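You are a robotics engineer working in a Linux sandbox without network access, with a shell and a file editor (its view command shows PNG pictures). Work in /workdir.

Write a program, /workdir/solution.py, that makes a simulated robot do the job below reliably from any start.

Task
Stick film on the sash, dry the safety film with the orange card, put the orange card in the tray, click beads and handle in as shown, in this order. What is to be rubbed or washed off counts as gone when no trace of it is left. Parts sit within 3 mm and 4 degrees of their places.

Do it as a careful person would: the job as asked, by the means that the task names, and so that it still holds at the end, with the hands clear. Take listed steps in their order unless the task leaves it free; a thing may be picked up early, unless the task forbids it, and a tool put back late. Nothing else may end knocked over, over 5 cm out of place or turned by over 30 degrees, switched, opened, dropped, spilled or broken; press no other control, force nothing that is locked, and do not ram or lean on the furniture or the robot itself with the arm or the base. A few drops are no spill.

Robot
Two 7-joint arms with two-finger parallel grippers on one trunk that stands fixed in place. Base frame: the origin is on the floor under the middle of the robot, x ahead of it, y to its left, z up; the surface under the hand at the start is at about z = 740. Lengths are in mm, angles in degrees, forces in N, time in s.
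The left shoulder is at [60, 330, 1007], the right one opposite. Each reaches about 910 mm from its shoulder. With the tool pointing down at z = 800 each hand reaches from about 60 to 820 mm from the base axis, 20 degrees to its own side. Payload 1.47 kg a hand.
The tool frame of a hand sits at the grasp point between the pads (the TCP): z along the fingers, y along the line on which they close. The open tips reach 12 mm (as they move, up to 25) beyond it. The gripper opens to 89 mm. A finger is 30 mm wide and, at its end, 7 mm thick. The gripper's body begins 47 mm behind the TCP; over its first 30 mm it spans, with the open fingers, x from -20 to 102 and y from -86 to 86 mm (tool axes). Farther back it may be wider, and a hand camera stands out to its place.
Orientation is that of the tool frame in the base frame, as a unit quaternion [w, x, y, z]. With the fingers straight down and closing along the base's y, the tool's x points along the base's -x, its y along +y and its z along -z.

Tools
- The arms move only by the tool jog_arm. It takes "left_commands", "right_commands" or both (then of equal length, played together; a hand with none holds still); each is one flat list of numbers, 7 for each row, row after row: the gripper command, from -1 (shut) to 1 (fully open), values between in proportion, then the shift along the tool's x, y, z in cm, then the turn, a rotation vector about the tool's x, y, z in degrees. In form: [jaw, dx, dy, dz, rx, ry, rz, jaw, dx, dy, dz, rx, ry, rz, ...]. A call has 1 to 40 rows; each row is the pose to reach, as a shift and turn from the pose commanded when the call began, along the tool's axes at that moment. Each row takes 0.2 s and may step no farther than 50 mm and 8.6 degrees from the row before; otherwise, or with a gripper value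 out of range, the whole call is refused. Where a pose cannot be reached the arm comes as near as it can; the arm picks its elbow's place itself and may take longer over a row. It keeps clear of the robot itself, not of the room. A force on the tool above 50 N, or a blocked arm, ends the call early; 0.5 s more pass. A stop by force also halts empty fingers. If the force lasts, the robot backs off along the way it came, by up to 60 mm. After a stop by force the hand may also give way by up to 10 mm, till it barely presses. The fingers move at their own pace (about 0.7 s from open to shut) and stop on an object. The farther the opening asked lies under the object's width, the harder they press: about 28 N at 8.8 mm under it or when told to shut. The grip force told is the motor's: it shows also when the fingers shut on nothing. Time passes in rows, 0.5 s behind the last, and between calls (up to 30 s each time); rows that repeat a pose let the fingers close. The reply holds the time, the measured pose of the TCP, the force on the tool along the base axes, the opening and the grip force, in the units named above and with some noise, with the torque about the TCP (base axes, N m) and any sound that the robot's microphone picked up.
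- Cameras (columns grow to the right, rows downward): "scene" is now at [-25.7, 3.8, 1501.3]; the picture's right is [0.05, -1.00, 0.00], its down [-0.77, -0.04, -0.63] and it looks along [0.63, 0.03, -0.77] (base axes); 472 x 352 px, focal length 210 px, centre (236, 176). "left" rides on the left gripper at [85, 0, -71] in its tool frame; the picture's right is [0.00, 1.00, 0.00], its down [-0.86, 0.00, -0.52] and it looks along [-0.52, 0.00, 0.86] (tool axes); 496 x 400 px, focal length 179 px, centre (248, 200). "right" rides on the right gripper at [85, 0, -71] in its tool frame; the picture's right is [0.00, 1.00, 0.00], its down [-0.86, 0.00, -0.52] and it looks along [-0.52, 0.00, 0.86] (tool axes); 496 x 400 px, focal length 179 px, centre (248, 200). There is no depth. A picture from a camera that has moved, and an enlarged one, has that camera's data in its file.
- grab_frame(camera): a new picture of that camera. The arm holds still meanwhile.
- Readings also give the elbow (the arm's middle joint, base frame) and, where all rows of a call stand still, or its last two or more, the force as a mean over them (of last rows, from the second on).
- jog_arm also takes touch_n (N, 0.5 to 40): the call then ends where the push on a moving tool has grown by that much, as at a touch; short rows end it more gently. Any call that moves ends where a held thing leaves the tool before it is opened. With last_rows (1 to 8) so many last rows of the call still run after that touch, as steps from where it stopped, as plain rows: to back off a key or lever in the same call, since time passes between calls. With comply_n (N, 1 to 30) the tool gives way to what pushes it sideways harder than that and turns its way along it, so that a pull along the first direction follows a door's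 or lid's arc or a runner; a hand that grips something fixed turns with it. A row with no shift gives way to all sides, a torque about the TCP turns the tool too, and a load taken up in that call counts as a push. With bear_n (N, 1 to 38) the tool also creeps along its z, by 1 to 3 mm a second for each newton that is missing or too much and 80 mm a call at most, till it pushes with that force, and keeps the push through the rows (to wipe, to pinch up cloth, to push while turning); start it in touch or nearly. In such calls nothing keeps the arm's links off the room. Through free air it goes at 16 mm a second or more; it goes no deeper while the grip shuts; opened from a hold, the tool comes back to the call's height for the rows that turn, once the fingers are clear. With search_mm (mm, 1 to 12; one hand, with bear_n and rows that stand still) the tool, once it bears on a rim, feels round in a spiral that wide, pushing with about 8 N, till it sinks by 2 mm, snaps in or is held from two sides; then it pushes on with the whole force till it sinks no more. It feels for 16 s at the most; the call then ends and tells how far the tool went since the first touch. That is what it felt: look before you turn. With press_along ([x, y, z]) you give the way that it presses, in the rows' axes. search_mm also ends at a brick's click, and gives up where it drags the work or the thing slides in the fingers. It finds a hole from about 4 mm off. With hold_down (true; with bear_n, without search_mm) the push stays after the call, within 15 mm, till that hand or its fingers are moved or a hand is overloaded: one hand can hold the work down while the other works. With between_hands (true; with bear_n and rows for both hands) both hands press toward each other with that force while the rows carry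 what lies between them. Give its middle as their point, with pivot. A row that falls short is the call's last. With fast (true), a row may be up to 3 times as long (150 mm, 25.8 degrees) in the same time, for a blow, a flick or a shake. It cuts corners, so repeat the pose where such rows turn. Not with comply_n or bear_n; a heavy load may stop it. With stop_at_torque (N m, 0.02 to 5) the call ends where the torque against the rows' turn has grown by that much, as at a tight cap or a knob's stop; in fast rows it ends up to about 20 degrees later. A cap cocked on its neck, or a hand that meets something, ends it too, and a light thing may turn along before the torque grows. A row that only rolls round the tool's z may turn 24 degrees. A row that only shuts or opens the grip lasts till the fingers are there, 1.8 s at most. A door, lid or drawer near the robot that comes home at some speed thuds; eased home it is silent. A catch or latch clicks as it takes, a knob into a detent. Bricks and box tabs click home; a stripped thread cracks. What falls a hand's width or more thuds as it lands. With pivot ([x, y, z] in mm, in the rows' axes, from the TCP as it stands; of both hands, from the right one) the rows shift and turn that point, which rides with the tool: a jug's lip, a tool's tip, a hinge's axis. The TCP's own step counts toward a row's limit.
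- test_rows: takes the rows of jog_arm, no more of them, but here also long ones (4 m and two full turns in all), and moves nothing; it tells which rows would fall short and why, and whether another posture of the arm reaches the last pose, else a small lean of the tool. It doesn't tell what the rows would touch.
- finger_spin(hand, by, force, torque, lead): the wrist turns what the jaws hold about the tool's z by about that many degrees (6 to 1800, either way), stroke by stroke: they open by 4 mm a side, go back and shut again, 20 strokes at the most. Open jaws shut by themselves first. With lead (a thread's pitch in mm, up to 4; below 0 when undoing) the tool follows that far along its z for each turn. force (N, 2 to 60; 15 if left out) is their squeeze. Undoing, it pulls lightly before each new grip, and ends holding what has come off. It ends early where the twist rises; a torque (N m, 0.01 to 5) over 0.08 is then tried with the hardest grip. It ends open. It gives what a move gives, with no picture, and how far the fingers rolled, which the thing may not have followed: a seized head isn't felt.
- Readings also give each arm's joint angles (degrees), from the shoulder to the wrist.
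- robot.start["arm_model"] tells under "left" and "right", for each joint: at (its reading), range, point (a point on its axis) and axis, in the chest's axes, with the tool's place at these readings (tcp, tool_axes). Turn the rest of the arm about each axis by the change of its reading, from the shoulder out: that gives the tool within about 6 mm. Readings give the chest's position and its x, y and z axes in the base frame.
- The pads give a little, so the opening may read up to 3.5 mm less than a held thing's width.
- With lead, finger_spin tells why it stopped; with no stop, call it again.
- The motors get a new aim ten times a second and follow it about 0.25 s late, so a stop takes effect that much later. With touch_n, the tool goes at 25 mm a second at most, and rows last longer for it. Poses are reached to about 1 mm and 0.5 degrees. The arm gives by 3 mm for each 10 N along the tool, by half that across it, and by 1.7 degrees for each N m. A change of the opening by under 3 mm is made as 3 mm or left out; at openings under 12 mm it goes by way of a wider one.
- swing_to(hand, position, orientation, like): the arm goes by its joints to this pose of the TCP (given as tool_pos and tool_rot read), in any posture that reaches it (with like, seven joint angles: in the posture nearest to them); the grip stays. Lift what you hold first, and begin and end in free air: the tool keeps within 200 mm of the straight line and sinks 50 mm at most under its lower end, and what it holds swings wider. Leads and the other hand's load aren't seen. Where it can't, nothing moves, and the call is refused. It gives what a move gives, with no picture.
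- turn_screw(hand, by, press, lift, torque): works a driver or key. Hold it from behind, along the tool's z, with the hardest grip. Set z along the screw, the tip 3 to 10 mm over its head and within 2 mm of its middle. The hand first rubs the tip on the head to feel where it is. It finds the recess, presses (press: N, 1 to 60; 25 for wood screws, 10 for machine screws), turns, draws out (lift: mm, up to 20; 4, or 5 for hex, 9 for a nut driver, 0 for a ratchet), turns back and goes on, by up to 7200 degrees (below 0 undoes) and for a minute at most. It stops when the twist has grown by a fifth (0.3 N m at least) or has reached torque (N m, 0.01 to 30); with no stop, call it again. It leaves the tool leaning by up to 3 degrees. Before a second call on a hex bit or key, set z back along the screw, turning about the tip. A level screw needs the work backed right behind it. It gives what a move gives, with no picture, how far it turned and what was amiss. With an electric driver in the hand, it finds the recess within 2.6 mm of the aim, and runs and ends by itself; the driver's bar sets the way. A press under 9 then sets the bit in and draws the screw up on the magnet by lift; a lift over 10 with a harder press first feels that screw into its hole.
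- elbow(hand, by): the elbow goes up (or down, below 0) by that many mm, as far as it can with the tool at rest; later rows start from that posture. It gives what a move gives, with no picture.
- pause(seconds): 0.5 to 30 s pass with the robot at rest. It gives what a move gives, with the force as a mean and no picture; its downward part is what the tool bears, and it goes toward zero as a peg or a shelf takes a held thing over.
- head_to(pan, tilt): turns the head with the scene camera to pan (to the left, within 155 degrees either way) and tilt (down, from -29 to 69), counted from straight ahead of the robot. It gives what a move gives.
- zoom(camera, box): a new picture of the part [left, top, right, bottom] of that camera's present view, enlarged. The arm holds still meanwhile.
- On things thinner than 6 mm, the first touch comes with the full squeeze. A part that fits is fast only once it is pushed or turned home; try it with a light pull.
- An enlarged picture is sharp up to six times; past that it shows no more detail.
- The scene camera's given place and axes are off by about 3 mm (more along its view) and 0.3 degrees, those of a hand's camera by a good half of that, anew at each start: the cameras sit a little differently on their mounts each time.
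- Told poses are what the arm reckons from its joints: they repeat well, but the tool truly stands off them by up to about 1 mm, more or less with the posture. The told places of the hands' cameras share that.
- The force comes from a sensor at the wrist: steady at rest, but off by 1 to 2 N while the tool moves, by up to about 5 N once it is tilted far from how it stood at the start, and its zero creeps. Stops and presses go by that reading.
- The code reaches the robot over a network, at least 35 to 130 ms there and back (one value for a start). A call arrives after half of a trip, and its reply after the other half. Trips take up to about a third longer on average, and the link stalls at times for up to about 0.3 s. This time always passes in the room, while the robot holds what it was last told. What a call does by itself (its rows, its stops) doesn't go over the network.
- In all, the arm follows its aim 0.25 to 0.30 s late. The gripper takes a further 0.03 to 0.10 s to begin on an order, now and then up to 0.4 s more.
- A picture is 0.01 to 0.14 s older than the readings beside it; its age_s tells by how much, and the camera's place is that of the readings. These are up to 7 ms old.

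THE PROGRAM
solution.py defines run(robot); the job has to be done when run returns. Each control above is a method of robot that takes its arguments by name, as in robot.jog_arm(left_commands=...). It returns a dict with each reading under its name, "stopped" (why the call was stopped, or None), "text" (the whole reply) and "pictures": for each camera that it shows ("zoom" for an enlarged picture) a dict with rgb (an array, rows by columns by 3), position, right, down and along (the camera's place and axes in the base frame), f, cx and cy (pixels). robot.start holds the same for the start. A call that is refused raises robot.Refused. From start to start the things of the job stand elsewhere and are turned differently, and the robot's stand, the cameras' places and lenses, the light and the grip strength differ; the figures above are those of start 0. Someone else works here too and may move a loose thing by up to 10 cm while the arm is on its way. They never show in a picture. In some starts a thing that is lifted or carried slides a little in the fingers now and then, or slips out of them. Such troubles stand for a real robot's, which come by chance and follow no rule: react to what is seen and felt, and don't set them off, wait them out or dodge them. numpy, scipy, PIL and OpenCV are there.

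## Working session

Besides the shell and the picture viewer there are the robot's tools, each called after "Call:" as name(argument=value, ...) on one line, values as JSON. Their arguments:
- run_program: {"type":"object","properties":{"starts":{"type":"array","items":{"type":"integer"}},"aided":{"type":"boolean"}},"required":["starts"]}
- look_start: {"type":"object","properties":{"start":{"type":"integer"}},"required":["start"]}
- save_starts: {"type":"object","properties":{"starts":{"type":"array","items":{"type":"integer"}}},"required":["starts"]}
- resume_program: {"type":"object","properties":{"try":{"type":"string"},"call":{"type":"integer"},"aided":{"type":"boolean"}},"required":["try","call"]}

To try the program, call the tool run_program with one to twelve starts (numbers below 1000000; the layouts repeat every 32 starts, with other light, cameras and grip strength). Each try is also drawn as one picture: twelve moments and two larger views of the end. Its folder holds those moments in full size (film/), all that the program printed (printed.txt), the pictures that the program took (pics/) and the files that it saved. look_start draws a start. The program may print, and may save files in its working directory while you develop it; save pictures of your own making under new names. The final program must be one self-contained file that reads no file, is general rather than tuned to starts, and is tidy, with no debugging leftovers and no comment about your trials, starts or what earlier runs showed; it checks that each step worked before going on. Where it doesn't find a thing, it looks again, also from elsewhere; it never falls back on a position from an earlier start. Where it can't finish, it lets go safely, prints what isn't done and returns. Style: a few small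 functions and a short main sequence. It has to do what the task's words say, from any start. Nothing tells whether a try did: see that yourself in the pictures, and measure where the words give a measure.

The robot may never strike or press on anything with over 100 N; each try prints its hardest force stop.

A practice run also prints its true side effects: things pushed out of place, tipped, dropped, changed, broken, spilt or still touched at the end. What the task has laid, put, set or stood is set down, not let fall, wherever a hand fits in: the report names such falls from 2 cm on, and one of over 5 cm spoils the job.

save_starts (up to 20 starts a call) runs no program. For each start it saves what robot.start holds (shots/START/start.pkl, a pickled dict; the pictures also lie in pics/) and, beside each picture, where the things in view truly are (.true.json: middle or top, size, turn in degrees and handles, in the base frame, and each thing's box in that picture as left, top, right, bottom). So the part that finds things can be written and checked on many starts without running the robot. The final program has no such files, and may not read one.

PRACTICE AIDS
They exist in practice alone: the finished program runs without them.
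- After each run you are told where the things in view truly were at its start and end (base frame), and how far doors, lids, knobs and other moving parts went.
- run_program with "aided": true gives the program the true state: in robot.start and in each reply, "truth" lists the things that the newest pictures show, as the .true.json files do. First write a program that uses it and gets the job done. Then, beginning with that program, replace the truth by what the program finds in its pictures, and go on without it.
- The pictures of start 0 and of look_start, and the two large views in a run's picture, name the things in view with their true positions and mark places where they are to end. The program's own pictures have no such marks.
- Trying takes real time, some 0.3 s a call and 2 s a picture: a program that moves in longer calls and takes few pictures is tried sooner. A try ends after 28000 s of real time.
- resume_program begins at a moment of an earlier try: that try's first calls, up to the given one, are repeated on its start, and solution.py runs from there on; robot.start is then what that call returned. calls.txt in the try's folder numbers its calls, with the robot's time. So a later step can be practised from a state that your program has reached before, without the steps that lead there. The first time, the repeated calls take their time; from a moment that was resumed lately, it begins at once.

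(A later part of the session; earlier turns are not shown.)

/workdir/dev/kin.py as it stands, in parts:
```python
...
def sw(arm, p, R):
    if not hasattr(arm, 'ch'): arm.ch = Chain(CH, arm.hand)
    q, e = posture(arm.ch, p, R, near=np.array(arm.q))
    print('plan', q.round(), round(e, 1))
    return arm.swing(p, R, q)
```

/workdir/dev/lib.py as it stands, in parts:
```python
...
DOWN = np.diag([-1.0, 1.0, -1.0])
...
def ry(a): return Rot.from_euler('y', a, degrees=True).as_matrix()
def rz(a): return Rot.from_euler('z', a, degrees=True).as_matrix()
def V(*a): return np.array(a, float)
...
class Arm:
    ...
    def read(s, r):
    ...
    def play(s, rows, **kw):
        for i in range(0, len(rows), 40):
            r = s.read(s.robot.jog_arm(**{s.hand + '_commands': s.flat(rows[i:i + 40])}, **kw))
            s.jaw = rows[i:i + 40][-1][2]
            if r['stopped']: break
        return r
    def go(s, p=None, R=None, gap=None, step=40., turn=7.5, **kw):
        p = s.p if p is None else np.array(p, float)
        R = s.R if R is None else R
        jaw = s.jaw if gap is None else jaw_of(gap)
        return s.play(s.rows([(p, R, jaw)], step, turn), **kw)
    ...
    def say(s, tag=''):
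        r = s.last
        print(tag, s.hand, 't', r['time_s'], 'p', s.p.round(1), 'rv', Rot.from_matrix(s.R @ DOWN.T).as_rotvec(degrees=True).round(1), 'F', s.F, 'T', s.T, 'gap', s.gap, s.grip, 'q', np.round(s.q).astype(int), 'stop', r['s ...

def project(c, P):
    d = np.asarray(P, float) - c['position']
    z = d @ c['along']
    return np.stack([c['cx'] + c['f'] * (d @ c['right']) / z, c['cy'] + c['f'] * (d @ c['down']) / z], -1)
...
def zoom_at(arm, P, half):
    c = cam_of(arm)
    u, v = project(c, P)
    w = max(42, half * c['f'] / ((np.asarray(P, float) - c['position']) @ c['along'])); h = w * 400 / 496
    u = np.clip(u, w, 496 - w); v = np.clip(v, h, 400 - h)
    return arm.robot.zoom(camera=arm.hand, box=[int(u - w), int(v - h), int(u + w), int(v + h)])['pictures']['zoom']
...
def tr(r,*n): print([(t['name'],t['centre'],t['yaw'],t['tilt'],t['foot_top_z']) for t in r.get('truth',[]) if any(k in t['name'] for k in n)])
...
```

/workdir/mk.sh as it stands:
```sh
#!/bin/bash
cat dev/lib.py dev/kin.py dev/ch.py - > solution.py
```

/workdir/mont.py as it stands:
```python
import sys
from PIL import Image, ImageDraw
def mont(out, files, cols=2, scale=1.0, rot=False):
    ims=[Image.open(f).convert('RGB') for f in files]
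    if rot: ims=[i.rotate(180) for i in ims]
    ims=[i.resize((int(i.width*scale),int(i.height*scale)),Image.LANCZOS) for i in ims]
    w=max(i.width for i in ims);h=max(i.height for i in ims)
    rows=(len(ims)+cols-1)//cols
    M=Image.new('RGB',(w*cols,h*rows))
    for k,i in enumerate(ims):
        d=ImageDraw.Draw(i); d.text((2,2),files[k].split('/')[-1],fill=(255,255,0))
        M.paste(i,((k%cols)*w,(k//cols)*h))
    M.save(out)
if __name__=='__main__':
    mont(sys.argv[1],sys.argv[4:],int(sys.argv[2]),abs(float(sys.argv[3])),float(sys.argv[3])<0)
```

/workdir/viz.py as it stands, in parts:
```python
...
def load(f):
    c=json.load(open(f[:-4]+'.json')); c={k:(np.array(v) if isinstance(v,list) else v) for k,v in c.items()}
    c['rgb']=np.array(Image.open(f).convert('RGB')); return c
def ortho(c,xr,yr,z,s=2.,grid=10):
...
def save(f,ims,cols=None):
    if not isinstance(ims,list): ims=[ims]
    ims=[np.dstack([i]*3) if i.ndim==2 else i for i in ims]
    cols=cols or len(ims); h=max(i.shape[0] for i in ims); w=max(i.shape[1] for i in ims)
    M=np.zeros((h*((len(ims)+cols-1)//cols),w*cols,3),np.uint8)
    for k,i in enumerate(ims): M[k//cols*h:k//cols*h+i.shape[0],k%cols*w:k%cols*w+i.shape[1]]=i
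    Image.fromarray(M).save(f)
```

```bash
cd /workdir; tail -3 runs/017_start0/calls.txt; ./mk.sh <<'E'
def run(robot):
    L,Rr=Arm(robot,'left'),Arm(robot,'right')
    def look(P,yaw,h,half,back=0,tilt=0):
        R=rz(yaw)@DOWN@ry(tilt)
        d=R@V(-.515,0,.857) if back else V(0,0,-1)
        c=P-d*h
        p=c-R@V(85,0,-71)
        sw(Rr,p,R); Rr.go(p,R); Rr.say(); zoom_at(Rr,P,half)
    S=V(502,-140,790)
    look(S,180,130,25)
    look(S,90,130,25)
    look(S,180,160,25,1)
    H=V(617,-383,752)
    look(H,180+42,170,70)
    look(H,90+42,170,70,1)
    look(H,180+42,170,70,1)
E
```

```text
130 145.8 s jog_arm
131 145.8 s zoom
132 145.9 s zoom
```

Call:
resume_program(try="017_start0", call=132, aided=true)

```text
start 0: the program ran to its end; ended at 167 s after 18 calls; force stops 0; side effects: none; picture: runs/019_start0/film.png
truly, at the start (base frame, mm): safety film middle [644.0, 210.0, 790.0], turned -90.0 degrees; orange card middle [463.0, 135.0, 785.0], turned -90.0 degrees; tray top [512.0, 312.0, 744.0], turned -102.0 degrees; long bead middle [778.0, -457.0, 745.0], turned -91.0 degrees; short bead middle [423.0, -88.0, 745.0], turned -173.0 degrees; long bead middle [735.0, -358.0, 745.0], turned -88.0 degrees; short bead middle [438.0, -338.0, 745.0], turned 168.0 degrees; sash handle middle [617.0, -383.0, 749.0], turned 42.0 degrees; small sash middle [590.0, -100.0, 773.0], turned -90.0 degrees
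truly, at the end (base frame, mm): safety film middle [592.0, -98.0, 767.0], turned -90.0 degrees; orange card middle [506.0, 289.0, 747.0], turned 168.0 degrees; tray top [512.0, 312.0, 744.0], turned -102.0 degrees; long bead middle [778.0, -457.0, 745.0], turned -91.0 degrees; short bead middle [423.0, -88.0, 745.0], turned -173.0 degrees; long bead middle [526.0, -100.0, 777.0], turned -90.0 degrees; short bead middle [438.0, -338.0, 745.0], turned 168.0 degrees; sash handle middle [617.0, -383.0, 749.0], turned 42.0 degrees; drip tray middle [512.0, 312.0, 751.0], turned -102.0 degrees; small sash middle [590.0, -100.0, 773.0], turned -90.0 degrees; sash stay box middle [880.0, -580.0, 766.0], turned -98.0 degrees; wood filler tub middle [1005.0, -460.0, 785.0], turned -95.0 degrees; sash leaflet middle [910.0, -102.0, 873.0], turned -92.0 degrees; putty tub middle [1000.0, -600.0, 785.0], turned -108.0 degrees
plan [ 24.  -2.   4. 140.   0.  41.  28.] 0.2
 right t 149.3 p [ 417.6 -139.3  849.4] rv [  0.2  -0.2 179.9] F [-0.1  0.   0.5] T [-0.01 -0.01  0.  ] gap 19.9 0.1 q [ 32  -2  -4 140   0  42  28] stop None {}
plan [ 43.  18. -12. 115.   5.  48. 118.] 0.3
 right t 152.9 p [501.2 -54.8 849.3] rv [-0.1 -0.3 90.1] F [-0.1 -0.4  0.4] T [ 0.08 -0.02  0.01] gap 19.9 0.1 q [ 43  18 -11 115   5  47 119] stop None {}
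plan [ 24.  10.  -0. 124.   0.  46.  23.] 0.1
 right t 156.6 p [ 499.8 -140.1  856. ] rv [   0.2   -0.  -180. ] F [0.5 0.1 0.6] T [-0.01  0.08  0.  ] gap 19.9 0.0 q [ 27  10  -3 124   1  46  23] stop None {}
plan [ -5.  15.  -8. 118.   3.  47. -57.] 0.2
 right t 160.1 p [ 554.1 -439.7  851. ] rv [   0.3    0.4 -137.7] F [-0.1  0.   0.5] T [0. 0. 0.] gap 19.9 0.0 q [ -3  16 -10 118   4  47 -58] stop None {}
plan [  9.  28. -17. 105.  10.  49.  36.] 0.1
 right t 163.6 p [ 617.9 -384.5  826. ] rv [-6.00e-01  1.00e-01  1.32e+02] F [ 0.1 -0.4  0.1] T [0.05 0.01 0.01] gap 19.9 0.1 q [ 10  28 -18 106  10  48  36] stop None {}
plan [ -4.  27.  -1. 105.   1.  48. -48.] 0.2
 right t 167.0 p [ 618.2 -380.8  827.3] rv [-1.000e-01 -0.000e+00 -1.381e+02] F [0.  0.  0.3] T [0.01 0.   0.  ] gap 19.9 0.1 q [ -4  27  -1 105   0  48 -48] stop None {}
```

```bash
cd /workdir; python3 mont.py tmp/m.png 3 1 $(ls runs/019_start0/pics/*.png | tail -6)
```

```text
(no output)
```

View /workdir/tmp/m.png

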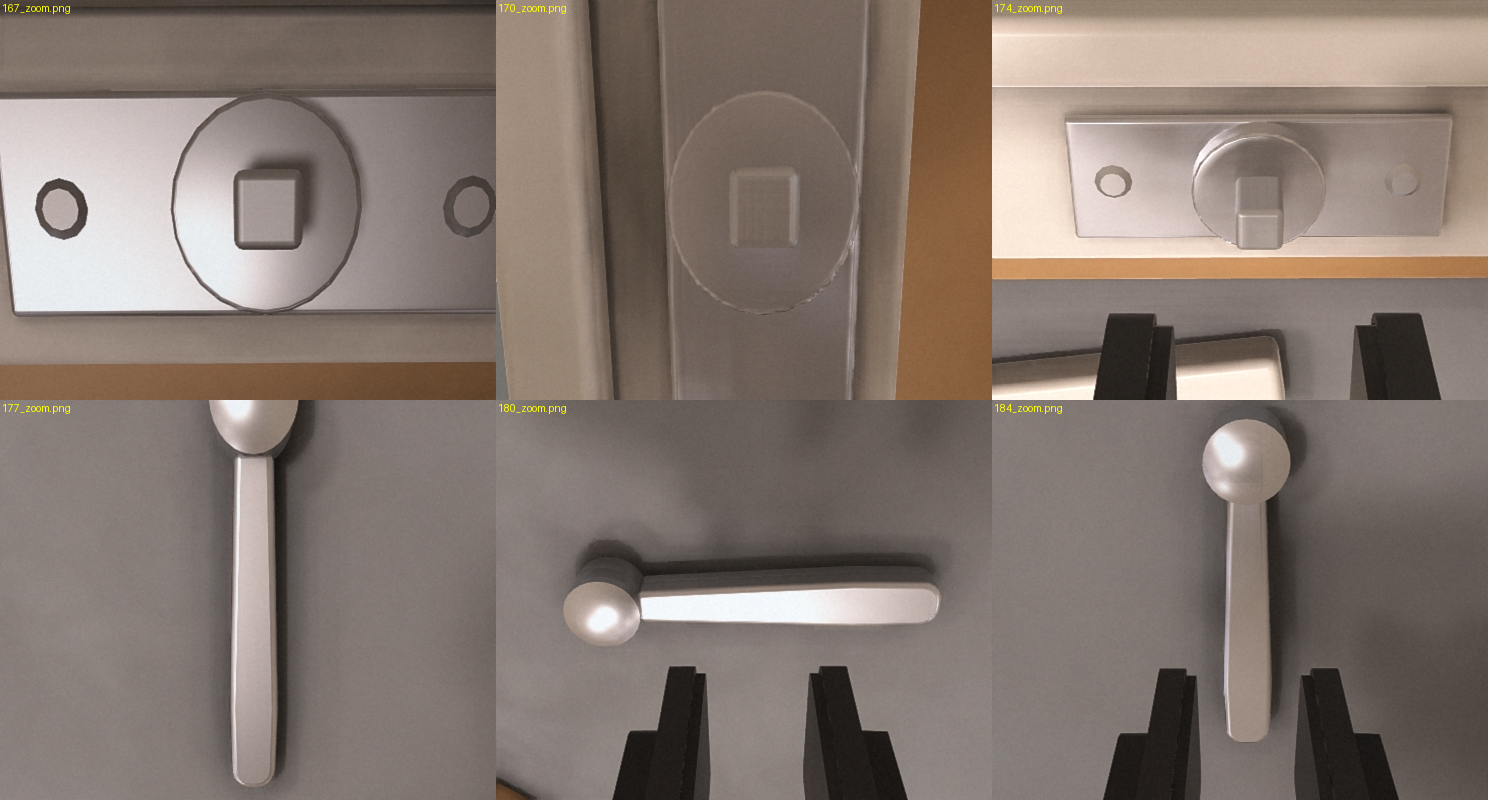

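```bash
cd /workdir; ./mk.sh <<'E'
def run(robot):
    L,Rr=Arm(robot,'left'),Arm(robot,'right')
    def shot(P,h=40): 
        r=robot.zoom(camera='scene',box=[245,165,295,202]); tr(r,'handle'); zoom_at(Rr,P,h)
    H=V(617,-383,769.5)+42.5*V(np.cos(np.radians(42)),np.sin(np.radians(42)),0)
    R=rz(222)@DOWN
    sw(Rr,H+V(0,0,60),R); Rr.go(H+V(0,0,20),R,gap=40); Rr.go(H,R,step=10); shot(H-V(0,0,20)); Rr.go(H,R,gap=0); Rr.say()
    Rr.go(H+V(0,0,90),R); Rr.say(); shot(Rr.p-V(0,0,20))
    R=rz(90)@DOWN
    g=V(502,-140,795+29.5)
    sw(Rr,g+V(0,0,40),R)
    Rr.go(g+V(0,0,8),R); Rr.go(g+V(0,0,8),R); shot(g-V(0,0,30))
    for d in [(0,0),(1,0),(-1,0),(2,0),(-2,0),(0,1),(0,-1),(0,2),(0,-2),(0,3),(0,-3)]:
        d=V(*d,0)
        Rr.go(g+d+V(0,0,4),R); Rr.go(g+d+V(0,0,4),R)
        r=Rr.go(g+d+V(0,0,-14),R,touch_n=3,step=3); print(d, (Rr.p-g).round(1), Rr.F, Rr.T, r.get('heard'));
        Rr.go(g+d+V(0,0,4),R)
    shot(g-V(0,0,30))
    d=V(2,2,0)
    Rr.go(g+d+V(0,0,4),R); Rr.go(g+d+V(0,0,4),R)
    r=Rr.go(g+d+V(0,0,-14),R,touch_n=3,step=3); print(d, (Rr.p-g).round(1), Rr.F, Rr.T, r.get('heard'));
    r=Rr.play([(Rr.p,Rr.R,-1)]*8,bear_n=30,search_mm=5); print((Rr.p-g).round(1), Rr.F, Rr.T, r.get('heard'), r['stopped']); print([l for l in r['text'].split('\n') if not l.startswith(('left','right_','chest'))])
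    shot(g-V(0,0,30))
    Rr.go(gap=30); Rr.go(Rr.p+V(0,0,60)); shot(g-V(0,0,30))
E
```

```text
(no output)
```

Call:
resume_program(try="017_start0", call=132, aided=true)

```text
start 0: the program ran to its end; ended at 218 s after 70 calls; force stops 0; side effects: none; picture: runs/020_start0/film.png
truly, at the start (base frame, mm): safety film middle [644.0, 210.0, 790.0], turned -90.0 degrees; orange card middle [463.0, 135.0, 785.0], turned -90.0 degrees; tray top [512.0, 312.0, 744.0], turned -102.0 degrees; long bead middle [778.0, -457.0, 745.0], turned -91.0 degrees; short bead middle [423.0, -88.0, 745.0], turned -173.0 degrees; long bead middle [735.0, -358.0, 745.0], turned -88.0 degrees; short bead middle [438.0, -338.0, 745.0], turned 168.0 degrees; sash handle middle [617.0, -383.0, 749.0], turned 42.0 degrees; small sash middle [590.0, -100.0, 773.0], turned -90.0 degrees
truly, at the end (base frame, mm): safety film middle [592.0, -98.0, 767.0], turned -90.0 degrees; orange card middle [506.0, 289.0, 747.0], turned 168.0 degrees; tray top [512.0, 312.0, 744.0], turned -102.0 degrees; long bead middle [778.0, -457.0, 745.0], turned -91.0 degrees; short bead middle [423.0, -88.0, 745.0], turned -173.0 degrees; long bead middle [526.0, -100.0, 777.0], turned -90.0 degrees; short bead middle [438.0, -338.0, 745.0], turned 168.0 degrees; sash handle middle [502.0, -98.0, 794.0], turned -90.0 degrees; small sash middle [590.0, -100.0, 773.0], turned -90.0 degrees; drip tray middle [512.0, 312.0, 751.0], turned -102.0 degrees; sash leaflet middle [910.0, -102.0, 873.0], turned -92.0 degrees
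plan [ -2.  31.  -0.  97.   0.  51. -44.] 0.1
[('sash handle', [617.0, -383.0, 749.0], 42.0, 0, [740.0, 758.0])]
 right t 153.4 p [ 648.2 -354.7  769.3] rv [  -0.     0.3 -138.1] F [ 0.4 -0.8  0.1] T [0.06 0.07 0.02] gap 20.8 28.2 q [ -3  37   1  99  -1  44 -44] stop None {}
 right t 154.7 p [ 648.4 -354.7  859.4] rv [ 1.000e-01  3.000e-01 -1.381e+02] F [ 0.4 -0.1 -0.2] T [0.04 0.05 0.  ] gap 20.8 28.1 q [ -4  29   1  96   0  55 -44] stop None {}
[('sash handle', [617.0, -383.0, 840.0], 41.0, 0, [831.0, 849.0])]
plan [ 31.  10.  -8. 123.   2.  47. 112.] 0.3
[('sash handle', [501.0, -97.0, 812.0], -90.0, 1, [803.0, 821.0])]
[0. 0. 0.] [ 0.1  0.4 -9.5] [-0.1 -0.6  1. ] [ 0.   -0.01  0.  ] None
[1. 0. 0.] [ 0.6  0.1 -1.6] [-0.7 -0.1  0.2] [ 0.01 -0.04  0.  ] None
[-1.  0.  0.] [-0.5  0.1 -3.9] [ 0.4  0.1 -0.3] [-0.01  0.03  0.  ] None
[2. 0. 0.] [ 2.3  0.  -0.1] [ 0.  -0.2  0.2] [ 0.   -0.04  0.  ] None
[-2.  0.  0.] [-1.6  0.2 -1. ] [ 0.1  0.  -0.4] [-0.02  0.02  0.01] None
[0. 1. 0.] [ 0.4  1.  -1.2] [-0.4 -0.1 -0.2] [-0.03  0.02  0.01] None
[ 0. -1.  0.] [-0.2 -0.5 -7.3] [-0.2  0.3 -0.3] [-0.03 -0.01  0.01] None
[0. 2. 0.] [ 0.3  1.4 -0.5] [-0.4  0.1  0.6] [ 0.   -0.02  0.  ] None
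[ 0. -2.  0.] [ 0.3 -2.7  0.4] [-0.1 -0.3  1. ] [-0.04 -0.03  0.01] None
[0. 3. 0.] [ 0.6  3.  -0.6] [-0.5 -0.6  0.4] [ 0.05 -0.02  0.  ] None
[ 0. -3.  0.] [ 0.1 -3.2  0.5] [0.  0.4 0.6] [-0.01 -0.03  0.  ] None
[('sash handle', [502.0, -101.0, 804.0], -90.0, 6, [790.0, 819.0])]
[2. 2. 0.] [ 1.8  2.2 -0.3] [-0.2 -0.3  0.5] [ 0.06 -0.03  0.01] None
[ -1.2  -0.7 -15.7] [ 1.2 -0.6  0.2] [ 0.05 -0.04 -0.01] snap stopped in row 8 (right hand): it sank and bears again, or is held from two sides; the commanded pose is now the measured one
['time_s: 215.4', "right joints allow a turn about the tool's z of: [70.0, -330.0]", 'the right tool went since the first touch: [-3.5, -3.1, -15.6]', 'head pan, tilt: [2.9, 50.6]', 'heard: snap', 'stopped in row 8 (right hand): it sank and bears again, or is held from two sides; the commanded pose is now the measured one']
[('sash handle', [501.0, -98.0, 794.0], -90.0, 0, [785.0, 803.0])]
[('sash handle', [502.0, -98.0, 794.0], -90.0, 0, [785.0, 803.0])]
```

```bash
cd /workdir; python3 mont.py tmp/m.png 4 0.8 $(ls runs/020_start0/pics/*.png | tail -12)
```

```text
(no output)
```

View /workdir/tmp/m.png

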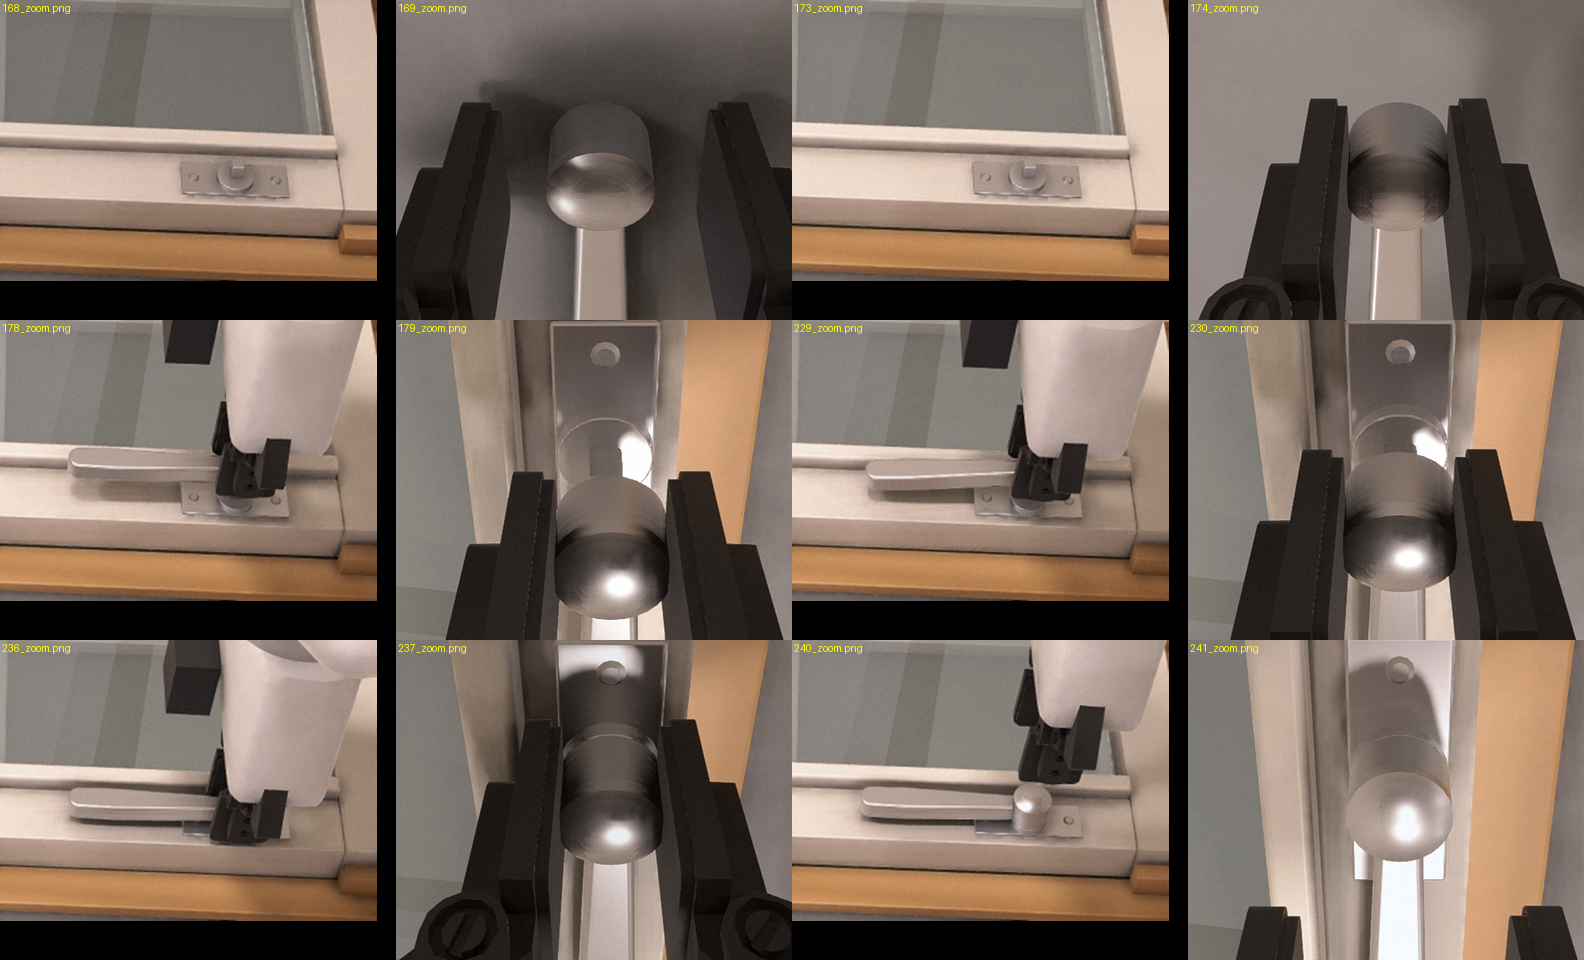

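```bash
cd /workdir; cat > tmp/lay.py <<'E'
import json,glob,numpy as np,pickle
for s in range(16):
    T={}
    th=[]
    for f in sorted(glob.glob(f'shots/{s}/pics/*.true.json')):
        for t in json.load(open(f))['things']:
            k=(t['name'],tuple(t.get('centre',t.get('top'))))
            if k not in T: T[k]=t
    st=pickle.load(open(f'shots/{s}/start.pkl','rb'))
    sash=[t for t in T.values() if t['name']=='small sash'][0]['centre']
    print(s,'sash',sash,'L',st['left_tool_pos'],'R',st['right_tool_pos'],'f',round(st['pictures']['scene']['f']),st['head pan, tilt'])
    for t in T.values():
        if 'bead' in t['name'] or 'handle' in t['name'] or t['name']=='tray':
            c=np.array(t.get('centre',t.get('top')))
            print('    ',t['name'].ljust(12),c,'rel',(c-sash)[:2],'yaw',t['yaw'],'tilt',t.get('tilt'),'reachR %.0f'%np.hypot(c[0]-60,c[1]+330),'reachL %.0f'%np.hypot(c[0]-60,c[1]-330))
E
python3 tmp/lay.py
```

```text
0 sash [590.0, -100.0, 773.0] L [311.3, 237.7, 1152.5] R [444.7, -127.9, 1042.4] f 210 [2.9, 50.6]
     tray         [512. 312. 744.] rel [-78. 412.] yaw -102.0 tilt None reachR 785 reachL 452
     long bead    [ 778. -457.  745.] rel [ 188. -357.] yaw -91.0 tilt 90 reachR 729 reachL 1065
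     short bead   [423. -88. 745.] rel [-167.   12.] yaw -173.0 tilt 90 reachR 436 reachL 554
     long bead    [ 735. -358.  745.] rel [ 145. -258.] yaw -88.0 tilt 90 reachR 676 reachL 964
     short bead   [ 438. -338.  745.] rel [-152. -238.] yaw 168.0 tilt 90 reachR 378 reachL 768
     sash handle  [ 617. -383.  749.] rel [  27. -283.] yaw 42.0 tilt 0 reachR 560 reachL 905
1 sash [590.0, -100.0, 773.0] L [390.1, 249.0, 1094.8] R [377.4, -105.0, 1097.9] f 220 [0.7, 49.5]
     tray         [458. 302. 744.] rel [-132.  402.] yaw -87.0 tilt None reachR 747 reachL 399
     long bead    [ 491. -311.  745.] rel [ -99. -211.] yaw -4.0 tilt 90 reachR 431 reachL 772
     short bead   [ 538. -455.  745.] rel [ -52. -355.] yaw -3.0 tilt 90 reachR 494 reachL 919
     long bead    [ 738. -444.  750.] rel [ 148. -344.] yaw -94.0 tilt 0 reachR 688 reachL 1029
     short bead   [ 439. -118.  745.] rel [-151.  -18.] yaw -1.0 tilt 90 reachR 434 reachL 587
     sash handle  [ 788. -418.  749.] rel [ 198. -318.] yaw 104.0 tilt 0 reachR 733 reachL 1044
2 sash [590.0, 0.0, 773.0] L [427.1, 460.2, 1135.4] R [462.5, -19.1, 1065.1] f 186 [1.7, 50.9]
     tray         [513. 432. 744.] rel [-77. 432.] yaw -101.0 tilt None reachR 886 reachL 464
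     long bead    [ 665. -368.  745.] rel [  75. -368.] yaw -114.0 tilt 90 reachR 606 reachL 924
     short bead   [ 452. -220.  745.] rel [-138. -220.] yaw 71.0 tilt 90 reachR 407 reachL 675
     long bead    [ 767. -136.  745.] rel [ 177. -136.] yaw -106.0 tilt 90 reachR 733 reachL 847
     short bead   [428. -57. 745.] rel [-162.  -57.] yaw -170.0 tilt 90 reachR 458 reachL 534
     sash handle  [ 483. -343.  749.] rel [-107. -343.] yaw -128.0 tilt 0 reachR 423 reachL 795
3 sash [540.0, -150.0, 773.0] L [345.0, 185.3, 1128.8] R [373.2, -119.3, 1149.2] f 195 [-9.3, 53.3]
     tray         [434. 233. 744.] rel [-106.  383.] yaw -89.0 tilt None reachR 676 reachL 386
     long bead    [ 592. -570.  745.] rel [  52. -420.] yaw 17.0 tilt 90 reachR 584 reachL 1045
     short bead   [ 380. -224.  745.] rel [-160.  -74.] yaw 164.0 tilt 90 reachR 337 reachL 640
     long bead    [ 678. -411.  745.] rel [ 138. -261.] yaw 67.0 tilt 90 reachR 623 reachL 965
     short bead   [ 590. -411.  745.] rel [  50. -261.] yaw 8.0 tilt 90 reachR 536 reachL 911
     sash handle  [ 497. -393.  749.] rel [ -43. -243.] yaw -44.0 tilt 0 reachR 442 reachL 845
4 sash [590.0, -50.0, 773.0] L [389.7, 334.1, 1053.7] R [378.8, -100.7, 1093.2] f 244 [2.5, 49.0]
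     tray         [508. 372. 744.] rel [-82. 422.] yaw -115.0 tilt None reachR 833 reachL 450
     long bead    [ 442. -283.  745.] rel [-148. -233.] yaw 100.0 tilt 90 reachR 385 reachL 722
     short bead   [421. -56. 745.] rel [-169.   -6.] yaw 6.0 tilt 90 reachR 453 reachL 529
     long bead    [ 756. -291.  745.] rel [ 166. -241.] yaw 71.0 tilt 90 reachR 697 reachL 933
     short bead   [ 577. -354.  745.] rel [ -13. -304.] yaw 85.0 tilt 90 reachR 518 reachL 857
     sash handle  [ 598. -428.  749.] rel [   8. -378.] yaw -153.0 tilt 0 reachR 547 reachL 930
5 sash [540.0, -50.0, 773.0] L [404.3, 225.5, 1092.9] R [378.7, -100.0, 1090.9] f 218 [-2.5, 52.4]
     tray         [455. 372. 744.] rel [-85. 422.] yaw -56.0 tilt None reachR 805 reachL 397
     long bead    [ 481. -505.  745.] rel [ -59. -455.] yaw -166.0 tilt 90 reachR 456 reachL 935
     short bead   [ 396. -396.  745.] rel [-144. -346.] yaw 137.0 tilt 90 reachR 342 reachL 800
     long bead    [ 758. -382.  745.] rel [ 218. -332.] yaw -26.0 tilt 90 reachR 700 reachL 997
     short bead   [ 533. -356.  745.] rel [  -7. -306.] yaw 79.0 tilt 90 reachR 474 reachL 833
     sash handle  [ 625. -327.  749.] rel [  85. -277.] yaw -94.0 tilt 0 reachR 565 reachL 867
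6 sash [590.0, 0.0, 773.0] L [389.6, 250.7, 1103.4] R [390.2, -28.5, 1097.2] f 201 [0.3, 50.6]
     tray         [524. 433. 744.] rel [-66. 433.] yaw -84.0 tilt None reachR 893 reachL 475
     long bead    [ 557. -244.  745.] rel [ -33. -244.] yaw 159.0 tilt 90 reachR 504 reachL 759
     short bead   [ 626. -430.  745.] rel [  36. -430.] yaw 71.0 tilt 90 reachR 575 reachL 948
     long bead    [ 698. -353.  745.] rel [ 108. -353.] yaw -170.0 tilt 90 reachR 638 reachL 935
     short bead   [ 759. -135.  745.] rel [ 169. -135.] yaw 174.0 tilt 90 reachR 726 reachL 840
     sash handle  [437.   2. 749.] rel [-153.    2.] yaw -76.0 tilt 0 reachR 502 reachL 500
7 sash [540.0, -100.0, 773.0] L [349.1, 179.3, 1137.1] R [440.5, -139.7, 1061.0] f 204 [-7.5, 53.4]
     tray         [410. 277. 744.] rel [-130.  377.] yaw -96.0 tilt None reachR 701 reachL 354
     long bead    [ 643. -398.  745.] rel [ 103. -298.] yaw 114.0 tilt 90 reachR 587 reachL 933
     short bead   [ 472. -369.  745.] rel [ -68. -269.] yaw 89.0 tilt 90 reachR 414 reachL 811
     long bead    [ 486. -530.  745.] rel [ -54. -430.] yaw 65.0 tilt 90 reachR 471 reachL 960
     short bead   [ 588. -273.  745.] rel [  48. -173.] yaw -93.0 tilt 90 reachR 531 reachL 801
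     sash handle  [ 787. -368.  749.] rel [ 247. -268.] yaw 175.0 tilt 0 reachR 728 reachL 1008
8 sash [640.0, -100.0, 773.0] L [339.9, 195.3, 1112.6] R [380.8, -92.3, 1082.4] f 224 [-2.9, 47.8]
     tray         [546. 328. 744.] rel [-94. 428.] yaw -84.0 tilt None reachR 818 reachL 486
     long bead    [ 562. -286.  745.] rel [ -78. -186.] yaw 0.0 tilt 90 reachR 504 reachL 795
     short bead   [ 687. -490.  745.] rel [  47. -390.] yaw 42.0 tilt 90 reachR 647 reachL 1032
     long bead    [ 818. -237.  745.] rel [ 178. -137.] yaw -82.0 tilt 90 reachR 764 reachL 947
     short bead   [ 509. -393.  745.] rel [-131. -293.] yaw -65.0 tilt 90 reachR 453 reachL 851
     sash handle  [ 864. -429.  749.] rel [ 224. -329.] yaw 79.0 tilt 0 reachR 810 reachL 1106
9 sash [640.0, 0.0, 773.0] L [417.5, 277.8, 1076.5] R [386.6, -60.5, 1081.5] f 190 [-1.4, 48.6]
     tray         [521. 414. 744.] rel [-119.  414.] yaw -102.0 tilt None reachR 875 reachL 469
     long bead    [ 560. -447.  745.] rel [ -80. -447.] yaw -78.0 tilt 90 reachR 514 reachL 924
     short bead   [ 799. -334.  745.] rel [ 159. -334.] yaw -170.0 tilt 90 reachR 739 reachL 993
     long bead    [ 674. -205.  745.] rel [  34. -205.] yaw -175.0 tilt 90 reachR 627 reachL 814
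     short bead   [ 705. -311.  745.] rel [  65. -311.] yaw -143.0 tilt 90 reachR 645 reachL 909
     sash handle  [ 479. -224.  749.] rel [-161. -224.] yaw -102.0 tilt 0 reachR 432 reachL 695
10 sash [590.0, -150.0, 773.0] L [429.4, 172.2, 1059.7] R [365.2, -142.2, 1078.6] f 196 [-11.8, 51.4]
     tray         [461. 249. 744.] rel [-129.  399.] yaw -81.0 tilt None reachR 704 reachL 409
     long bead    [ 508. -594.  745.] rel [ -82. -444.] yaw -180.0 tilt 90 reachR 520 reachL 1027
     short bead   [ 706. -483.  745.] rel [ 116. -333.] yaw -129.0 tilt 90 reachR 664 reachL 1038
     long bead    [ 490. -348.  745.] rel [-100. -198.] yaw 176.0 tilt 90 reachR 430 reachL 803
     short bead   [ 437. -444.  745.] rel [-153. -294.] yaw 58.0 tilt 90 reachR 394 reachL 861
     sash handle  [ 525. -453.  749.] rel [ -65. -303.] yaw 84.0 tilt 0 reachR 481 reachL 911
11 sash [540.0, -100.0, 773.0] L [319.9, 225.7, 1152.6] R [383.6, -80.0, 1111.9] f 236 [-4.9, 52.5]
     tray         [453. 336. 744.] rel [-87. 436.] yaw -99.0 tilt None reachR 773 reachL 393
     long bead    [ 530. -475.  745.] rel [ -10. -375.] yaw 113.0 tilt 90 reachR 492 reachL 932
     short bead   [ 481. -305.  745.] rel [ -59. -205.] yaw 79.0 tilt 90 reachR 422 reachL 762
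     long bead    [ 625. -448.  745.] rel [  85. -348.] yaw 91.0 tilt 90 reachR 577 reachL 962
     short bead   [ 709. -316.  745.] rel [ 169. -216.] yaw 2.0 tilt 90 reachR 649 reachL 916
     sash handle  [ 410. -413.  749.] rel [-130. -313.] yaw 10.0 tilt 0 reachR 360 reachL 821
12 sash [590.0, -50.0, 773.0] L [399.2, 355.3, 1075.4] R [388.3, -48.7, 1096.5] f 198 [3.0, 48.8]
     tray         [481. 383. 744.] rel [-109.  433.] yaw -68.0 tilt None reachR 828 reachL 424
     long bead    [ 562. -332.  745.] rel [ -28. -282.] yaw -170.0 tilt 90 reachR 502 reachL 831
     short bead   [ 532. -257.  745.] rel [ -58. -207.] yaw 103.0 tilt 90 reachR 478 reachL 753
     long bead    [ 793. -402.  745.] rel [ 203. -352.] yaw -11.0 tilt 90 reachR 737 reachL 1036
     short bead   [ 444. -158.  745.] rel [-146. -108.] yaw 180.0 tilt 90 reachR 421 reachL 621
     sash handle  [ 624. -424.  749.] rel [  34. -374.] yaw -171.0 tilt 0 reachR 572 reachL 942Traceback (most recent call last):
  File "/workdir/tmp/lay.py", line 10, in <module>
    sash=[t for t in T.values() if t['name']=='small sash'][0]['centre']
         ~~~~~~~~~~~~~~~~~~~~~~~~~~~~~~~~~~~~~~~~~~~~~~~~~~^^^
IndexError: list index out of range
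```

```bash
cd /workdir; ./mk.sh <<'E'
def run(robot):
    L,Rr=Arm(robot,'left'),Arm(robot,'right')
    for a,s in ((L,1),(Rr,-1)):
        sw(a,V(230,s*720,1050),rz(180+s*60)@DOWN); a.say()
    robot.head_to(pan=0,tilt=50)
    c=robot.grab_frame(camera='scene')['pictures']['scene']
    for y in (-330,230):
        uv=project(c,[[x,y+d,740] for x in (370,950) for d in (-330,330)])
        robot.zoom(camera='scene',box=[int(v) for v in (*uv.min(0),*uv.max(0))])
    def look(a,P,yaw,h,half):
        R=rz(yaw)@DOWN
        p=P+V(0,0,h)-R@V(85,0,-71)
        sw(a,p,R); a.go(p,R); a.say(); zoom_at(a,P,half)
    S=V(590,-100,778)
    look(Rr,S,90,260,190); look(Rr,S,-90,260,190); look(Rr,S,180,260,190)
    look(Rr,V(600,-400,745),180,400,330)
    sw(Rr,V(230,-720,1050),rz(120)@DOWN)
    look(L,V(644,210,790),180,230,130)
    look(L,V(463,135,821),180,180,80)
    look(L,V(512,312,762),180,250,130)
E
```

```text
(no output)
```

Call:
run_program(starts=[0], aided=true)

```text
start 0: the program ran to its end; ended at 36 s after 28 calls; force stops 0; side effects: none; picture: runs/021_start0/film.png
truly, at the start (base frame, mm): safety film middle [644.0, 210.0, 790.0], turned -90.0 degrees; orange card middle [463.0, 135.0, 785.0], turned -90.0 degrees; tray top [512.0, 312.0, 744.0], turned -102.0 degrees; long bead middle [778.0, -457.0, 745.0], turned -91.0 degrees; short bead middle [423.0, -88.0, 745.0], turned -173.0 degrees; long bead middle [735.0, -358.0, 745.0], turned -88.0 degrees; short bead middle [438.0, -338.0, 745.0], turned 168.0 degrees; sash handle middle [617.0, -383.0, 749.0], turned 42.0 degrees; small sash middle [590.0, -100.0, 773.0], turned -90.0 degrees
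truly, at the end (base frame, mm): safety film middle [644.0, 210.0, 790.0], turned -90.0 degrees; orange card middle [463.0, 135.0, 785.0], turned -90.0 degrees; tray top [512.0, 312.0, 744.0], turned -102.0 degrees; long bead middle [778.0, -457.0, 745.0], turned -91.0 degrees; short bead middle [423.0, -88.0, 745.0], turned -173.0 degrees; long bead middle [735.0, -358.0, 745.0], turned -88.0 degrees; short bead middle [438.0, -338.0, 745.0], turned 168.0 degrees; sash handle middle [617.0, -383.0, 749.0], turned 42.0 degrees; drip tray middle [512.0, 312.0, 751.0], turned -102.0 degrees
plan [-20. -14. -41. 114. -10.  77.   2.] 0.1
 left t 3.7 p [ 229.6  720.1 1049.9] rv [-1.000e-01 -1.000e-01 -1.198e+02] F [0.1 0.  0.1] T [-0.01  0.01  0.  ] gap 88.8 0.0 q [-21 -14 -41 114  -9  77   2] stop None {}
plan [-20. -14. -41. 114. -10.  77.   2.] 0.1
 right t 7.5 p [ 251.  -710.3 1050. ] rv [  2.7   4.  127.6] F [30.1 12.8 -1.2] T [-0.94  2.13  3.29] gap 88.8 0.0 q [-20 -14 -37 114 -12  77  -1] stop None {}
plan [ 40.  30. -14.  77.   7.  74. 117.] 0.3
 right t 13.0 p [590.3 -15.2 966.3] rv [ 0.4 -0.1 89.6] F [0.  0.1 0.2] T [-0.01  0.    0.  ] gap 88.8 0.1 q [ 39  30 -12  77   6  74 117] stop None {}
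plan [ 11.  15.   5.  98.  -2.  67. -74.] 0.2
 right t 18.5 p [ 590.1 -184.9  966.4] rv [  0.1  -0.4 -89.7] F [ 0.2 -0.2  0.3] T [0.02 0.03 0.  ] gap 88.8 0.1 q [ 10  15   6  98  -2  67 -74] stop None {}
plan [ 25.   6.   2. 110.  -0.  64.  28.] 0.1
 right t 22.2 p [ 505.9 -100.2  966.5] rv [  0.7   0.2 180. ] F [0.2 0.  0.5] T [0.   0.03 0.  ] gap 88.8 0.0 q [ 23   6   5 109   0  65  28] stop None {}
plan [  6.  -4. -15. 103.  -1.  80.  -8.] 0.0
 right t 25.0 p [ 515.8 -399.4 1073.8] rv [  -0.7    0.4 -179.7] F [ 0.1 -0.3  0.8] T [0.04 0.01 0.01] gap 88.8 0.0 q [  4  -3 -12 103   0  81  -9] stop None {}
plan [-20. -14. -41. 114. -10.  77.   2.] 0.1
plan [ 17.   9.  -4. 109.   1.  62.  13.] 0.0
 left t 29.7 p [559.1 210.4 950.7] rv [  0.    0.7 179.9] F [0.1 0.2 0.4] T [-0.02  0.02  0.  ] gap 88.8 0.1 q [ 14   9  -1 109   1  62  13] stop None {}
plan [ 22. -16.   9. 140.   3.  56.  29.] 0.2
 left t 32.9 p [378.  135.  930.4] rv [  -0.2   -0.  -179.9] F [0.1 0.2 0.5] T [-0.02  0.01  0.  ] gap 88.8 0.0 q [ 23 -16   8 140   3  56  29] stop None {}
plan [ 10. -18.  -7. 140.  -3.  58.   5.] 0.1
 left t 35.9 p [426.1 311.7 941. ] rv [   0.4   -0.  -180. ] F [-0.1  0.2  0.4] T [-0.04 -0.01  0.  ] gap 88.8 0.1 q [ 11 -19  -8 140  -3  58   5] stop None {}
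```

```bash
cd /workdir; ls runs/021_start0/pics/*.png; python3 mont.py tmp/m.png 4 0.9 $(ls runs/021_start0/pics/*.png | tail -10)
```

```text
runs/021_start0/pics/000_left.png
runs/021_start0/pics/000_right.png
runs/021_start0/pics/000_scene.png
runs/021_start0/pics/005_scene.png
runs/021_start0/pics/006_zoom.png
runs/021_start0/pics/007_zoom.png
runs/021_start0/pics/010_zoom.png
runs/021_start0/pics/014_zoom.png
runs/021_start0/pics/017_zoom.png
runs/021_start0/pics/021_zoom.png
runs/021_start0/pics/026_zoom.png
runs/021_start0/pics/029_zoom.png
runs/021_start0/pics/033_zoom.png
```

View /workdir/tmp/m.png

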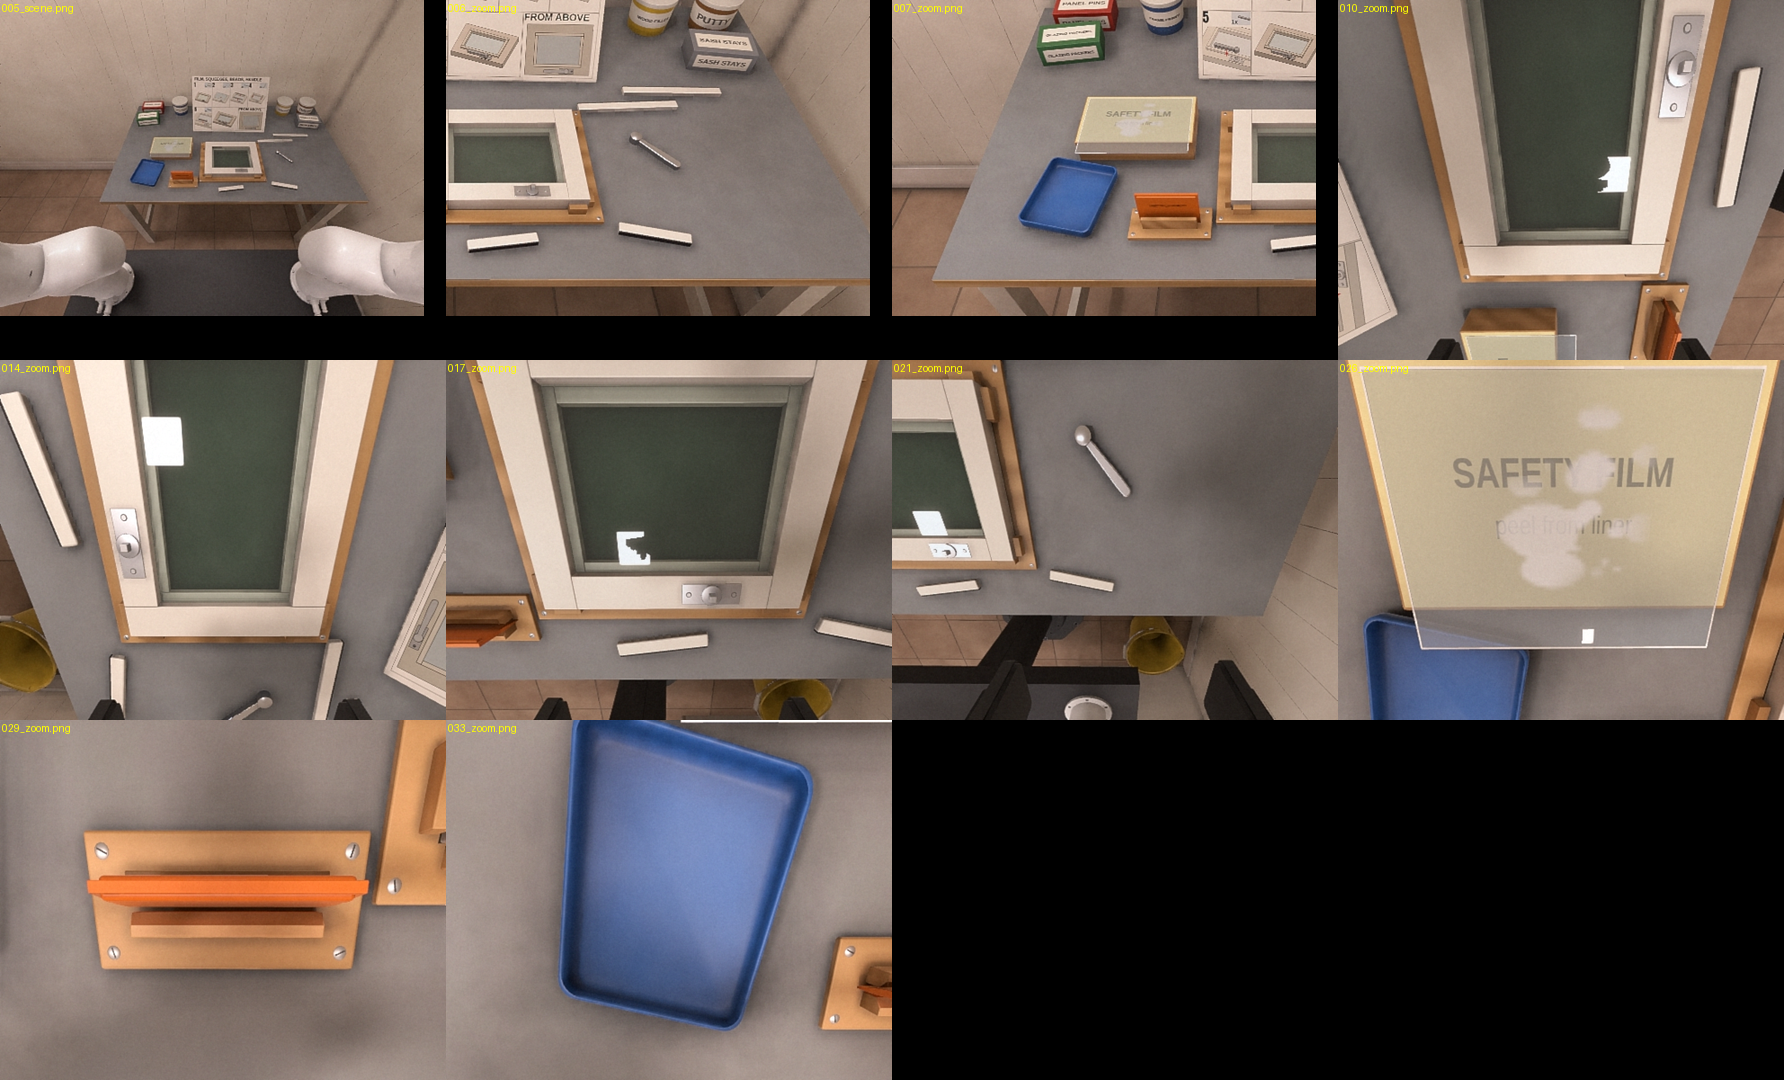

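```bash
cd /workdir; cat > tmp/a.py <<'E'
exec(open('viz.py').read())
d='runs/021_start0/pics/'
c=load(d+'005_scene.png')
a=ortho(c,(300,1150),(-950,650),740,1.0,50)
c=load(d+'017_zoom.png')
b=ortho(c,(400,700),(-330,150),750,3.,10)
save('tmp/m.png',[a,b],1)
E
python3 tmp/a.py
```

```text
(no output)
```

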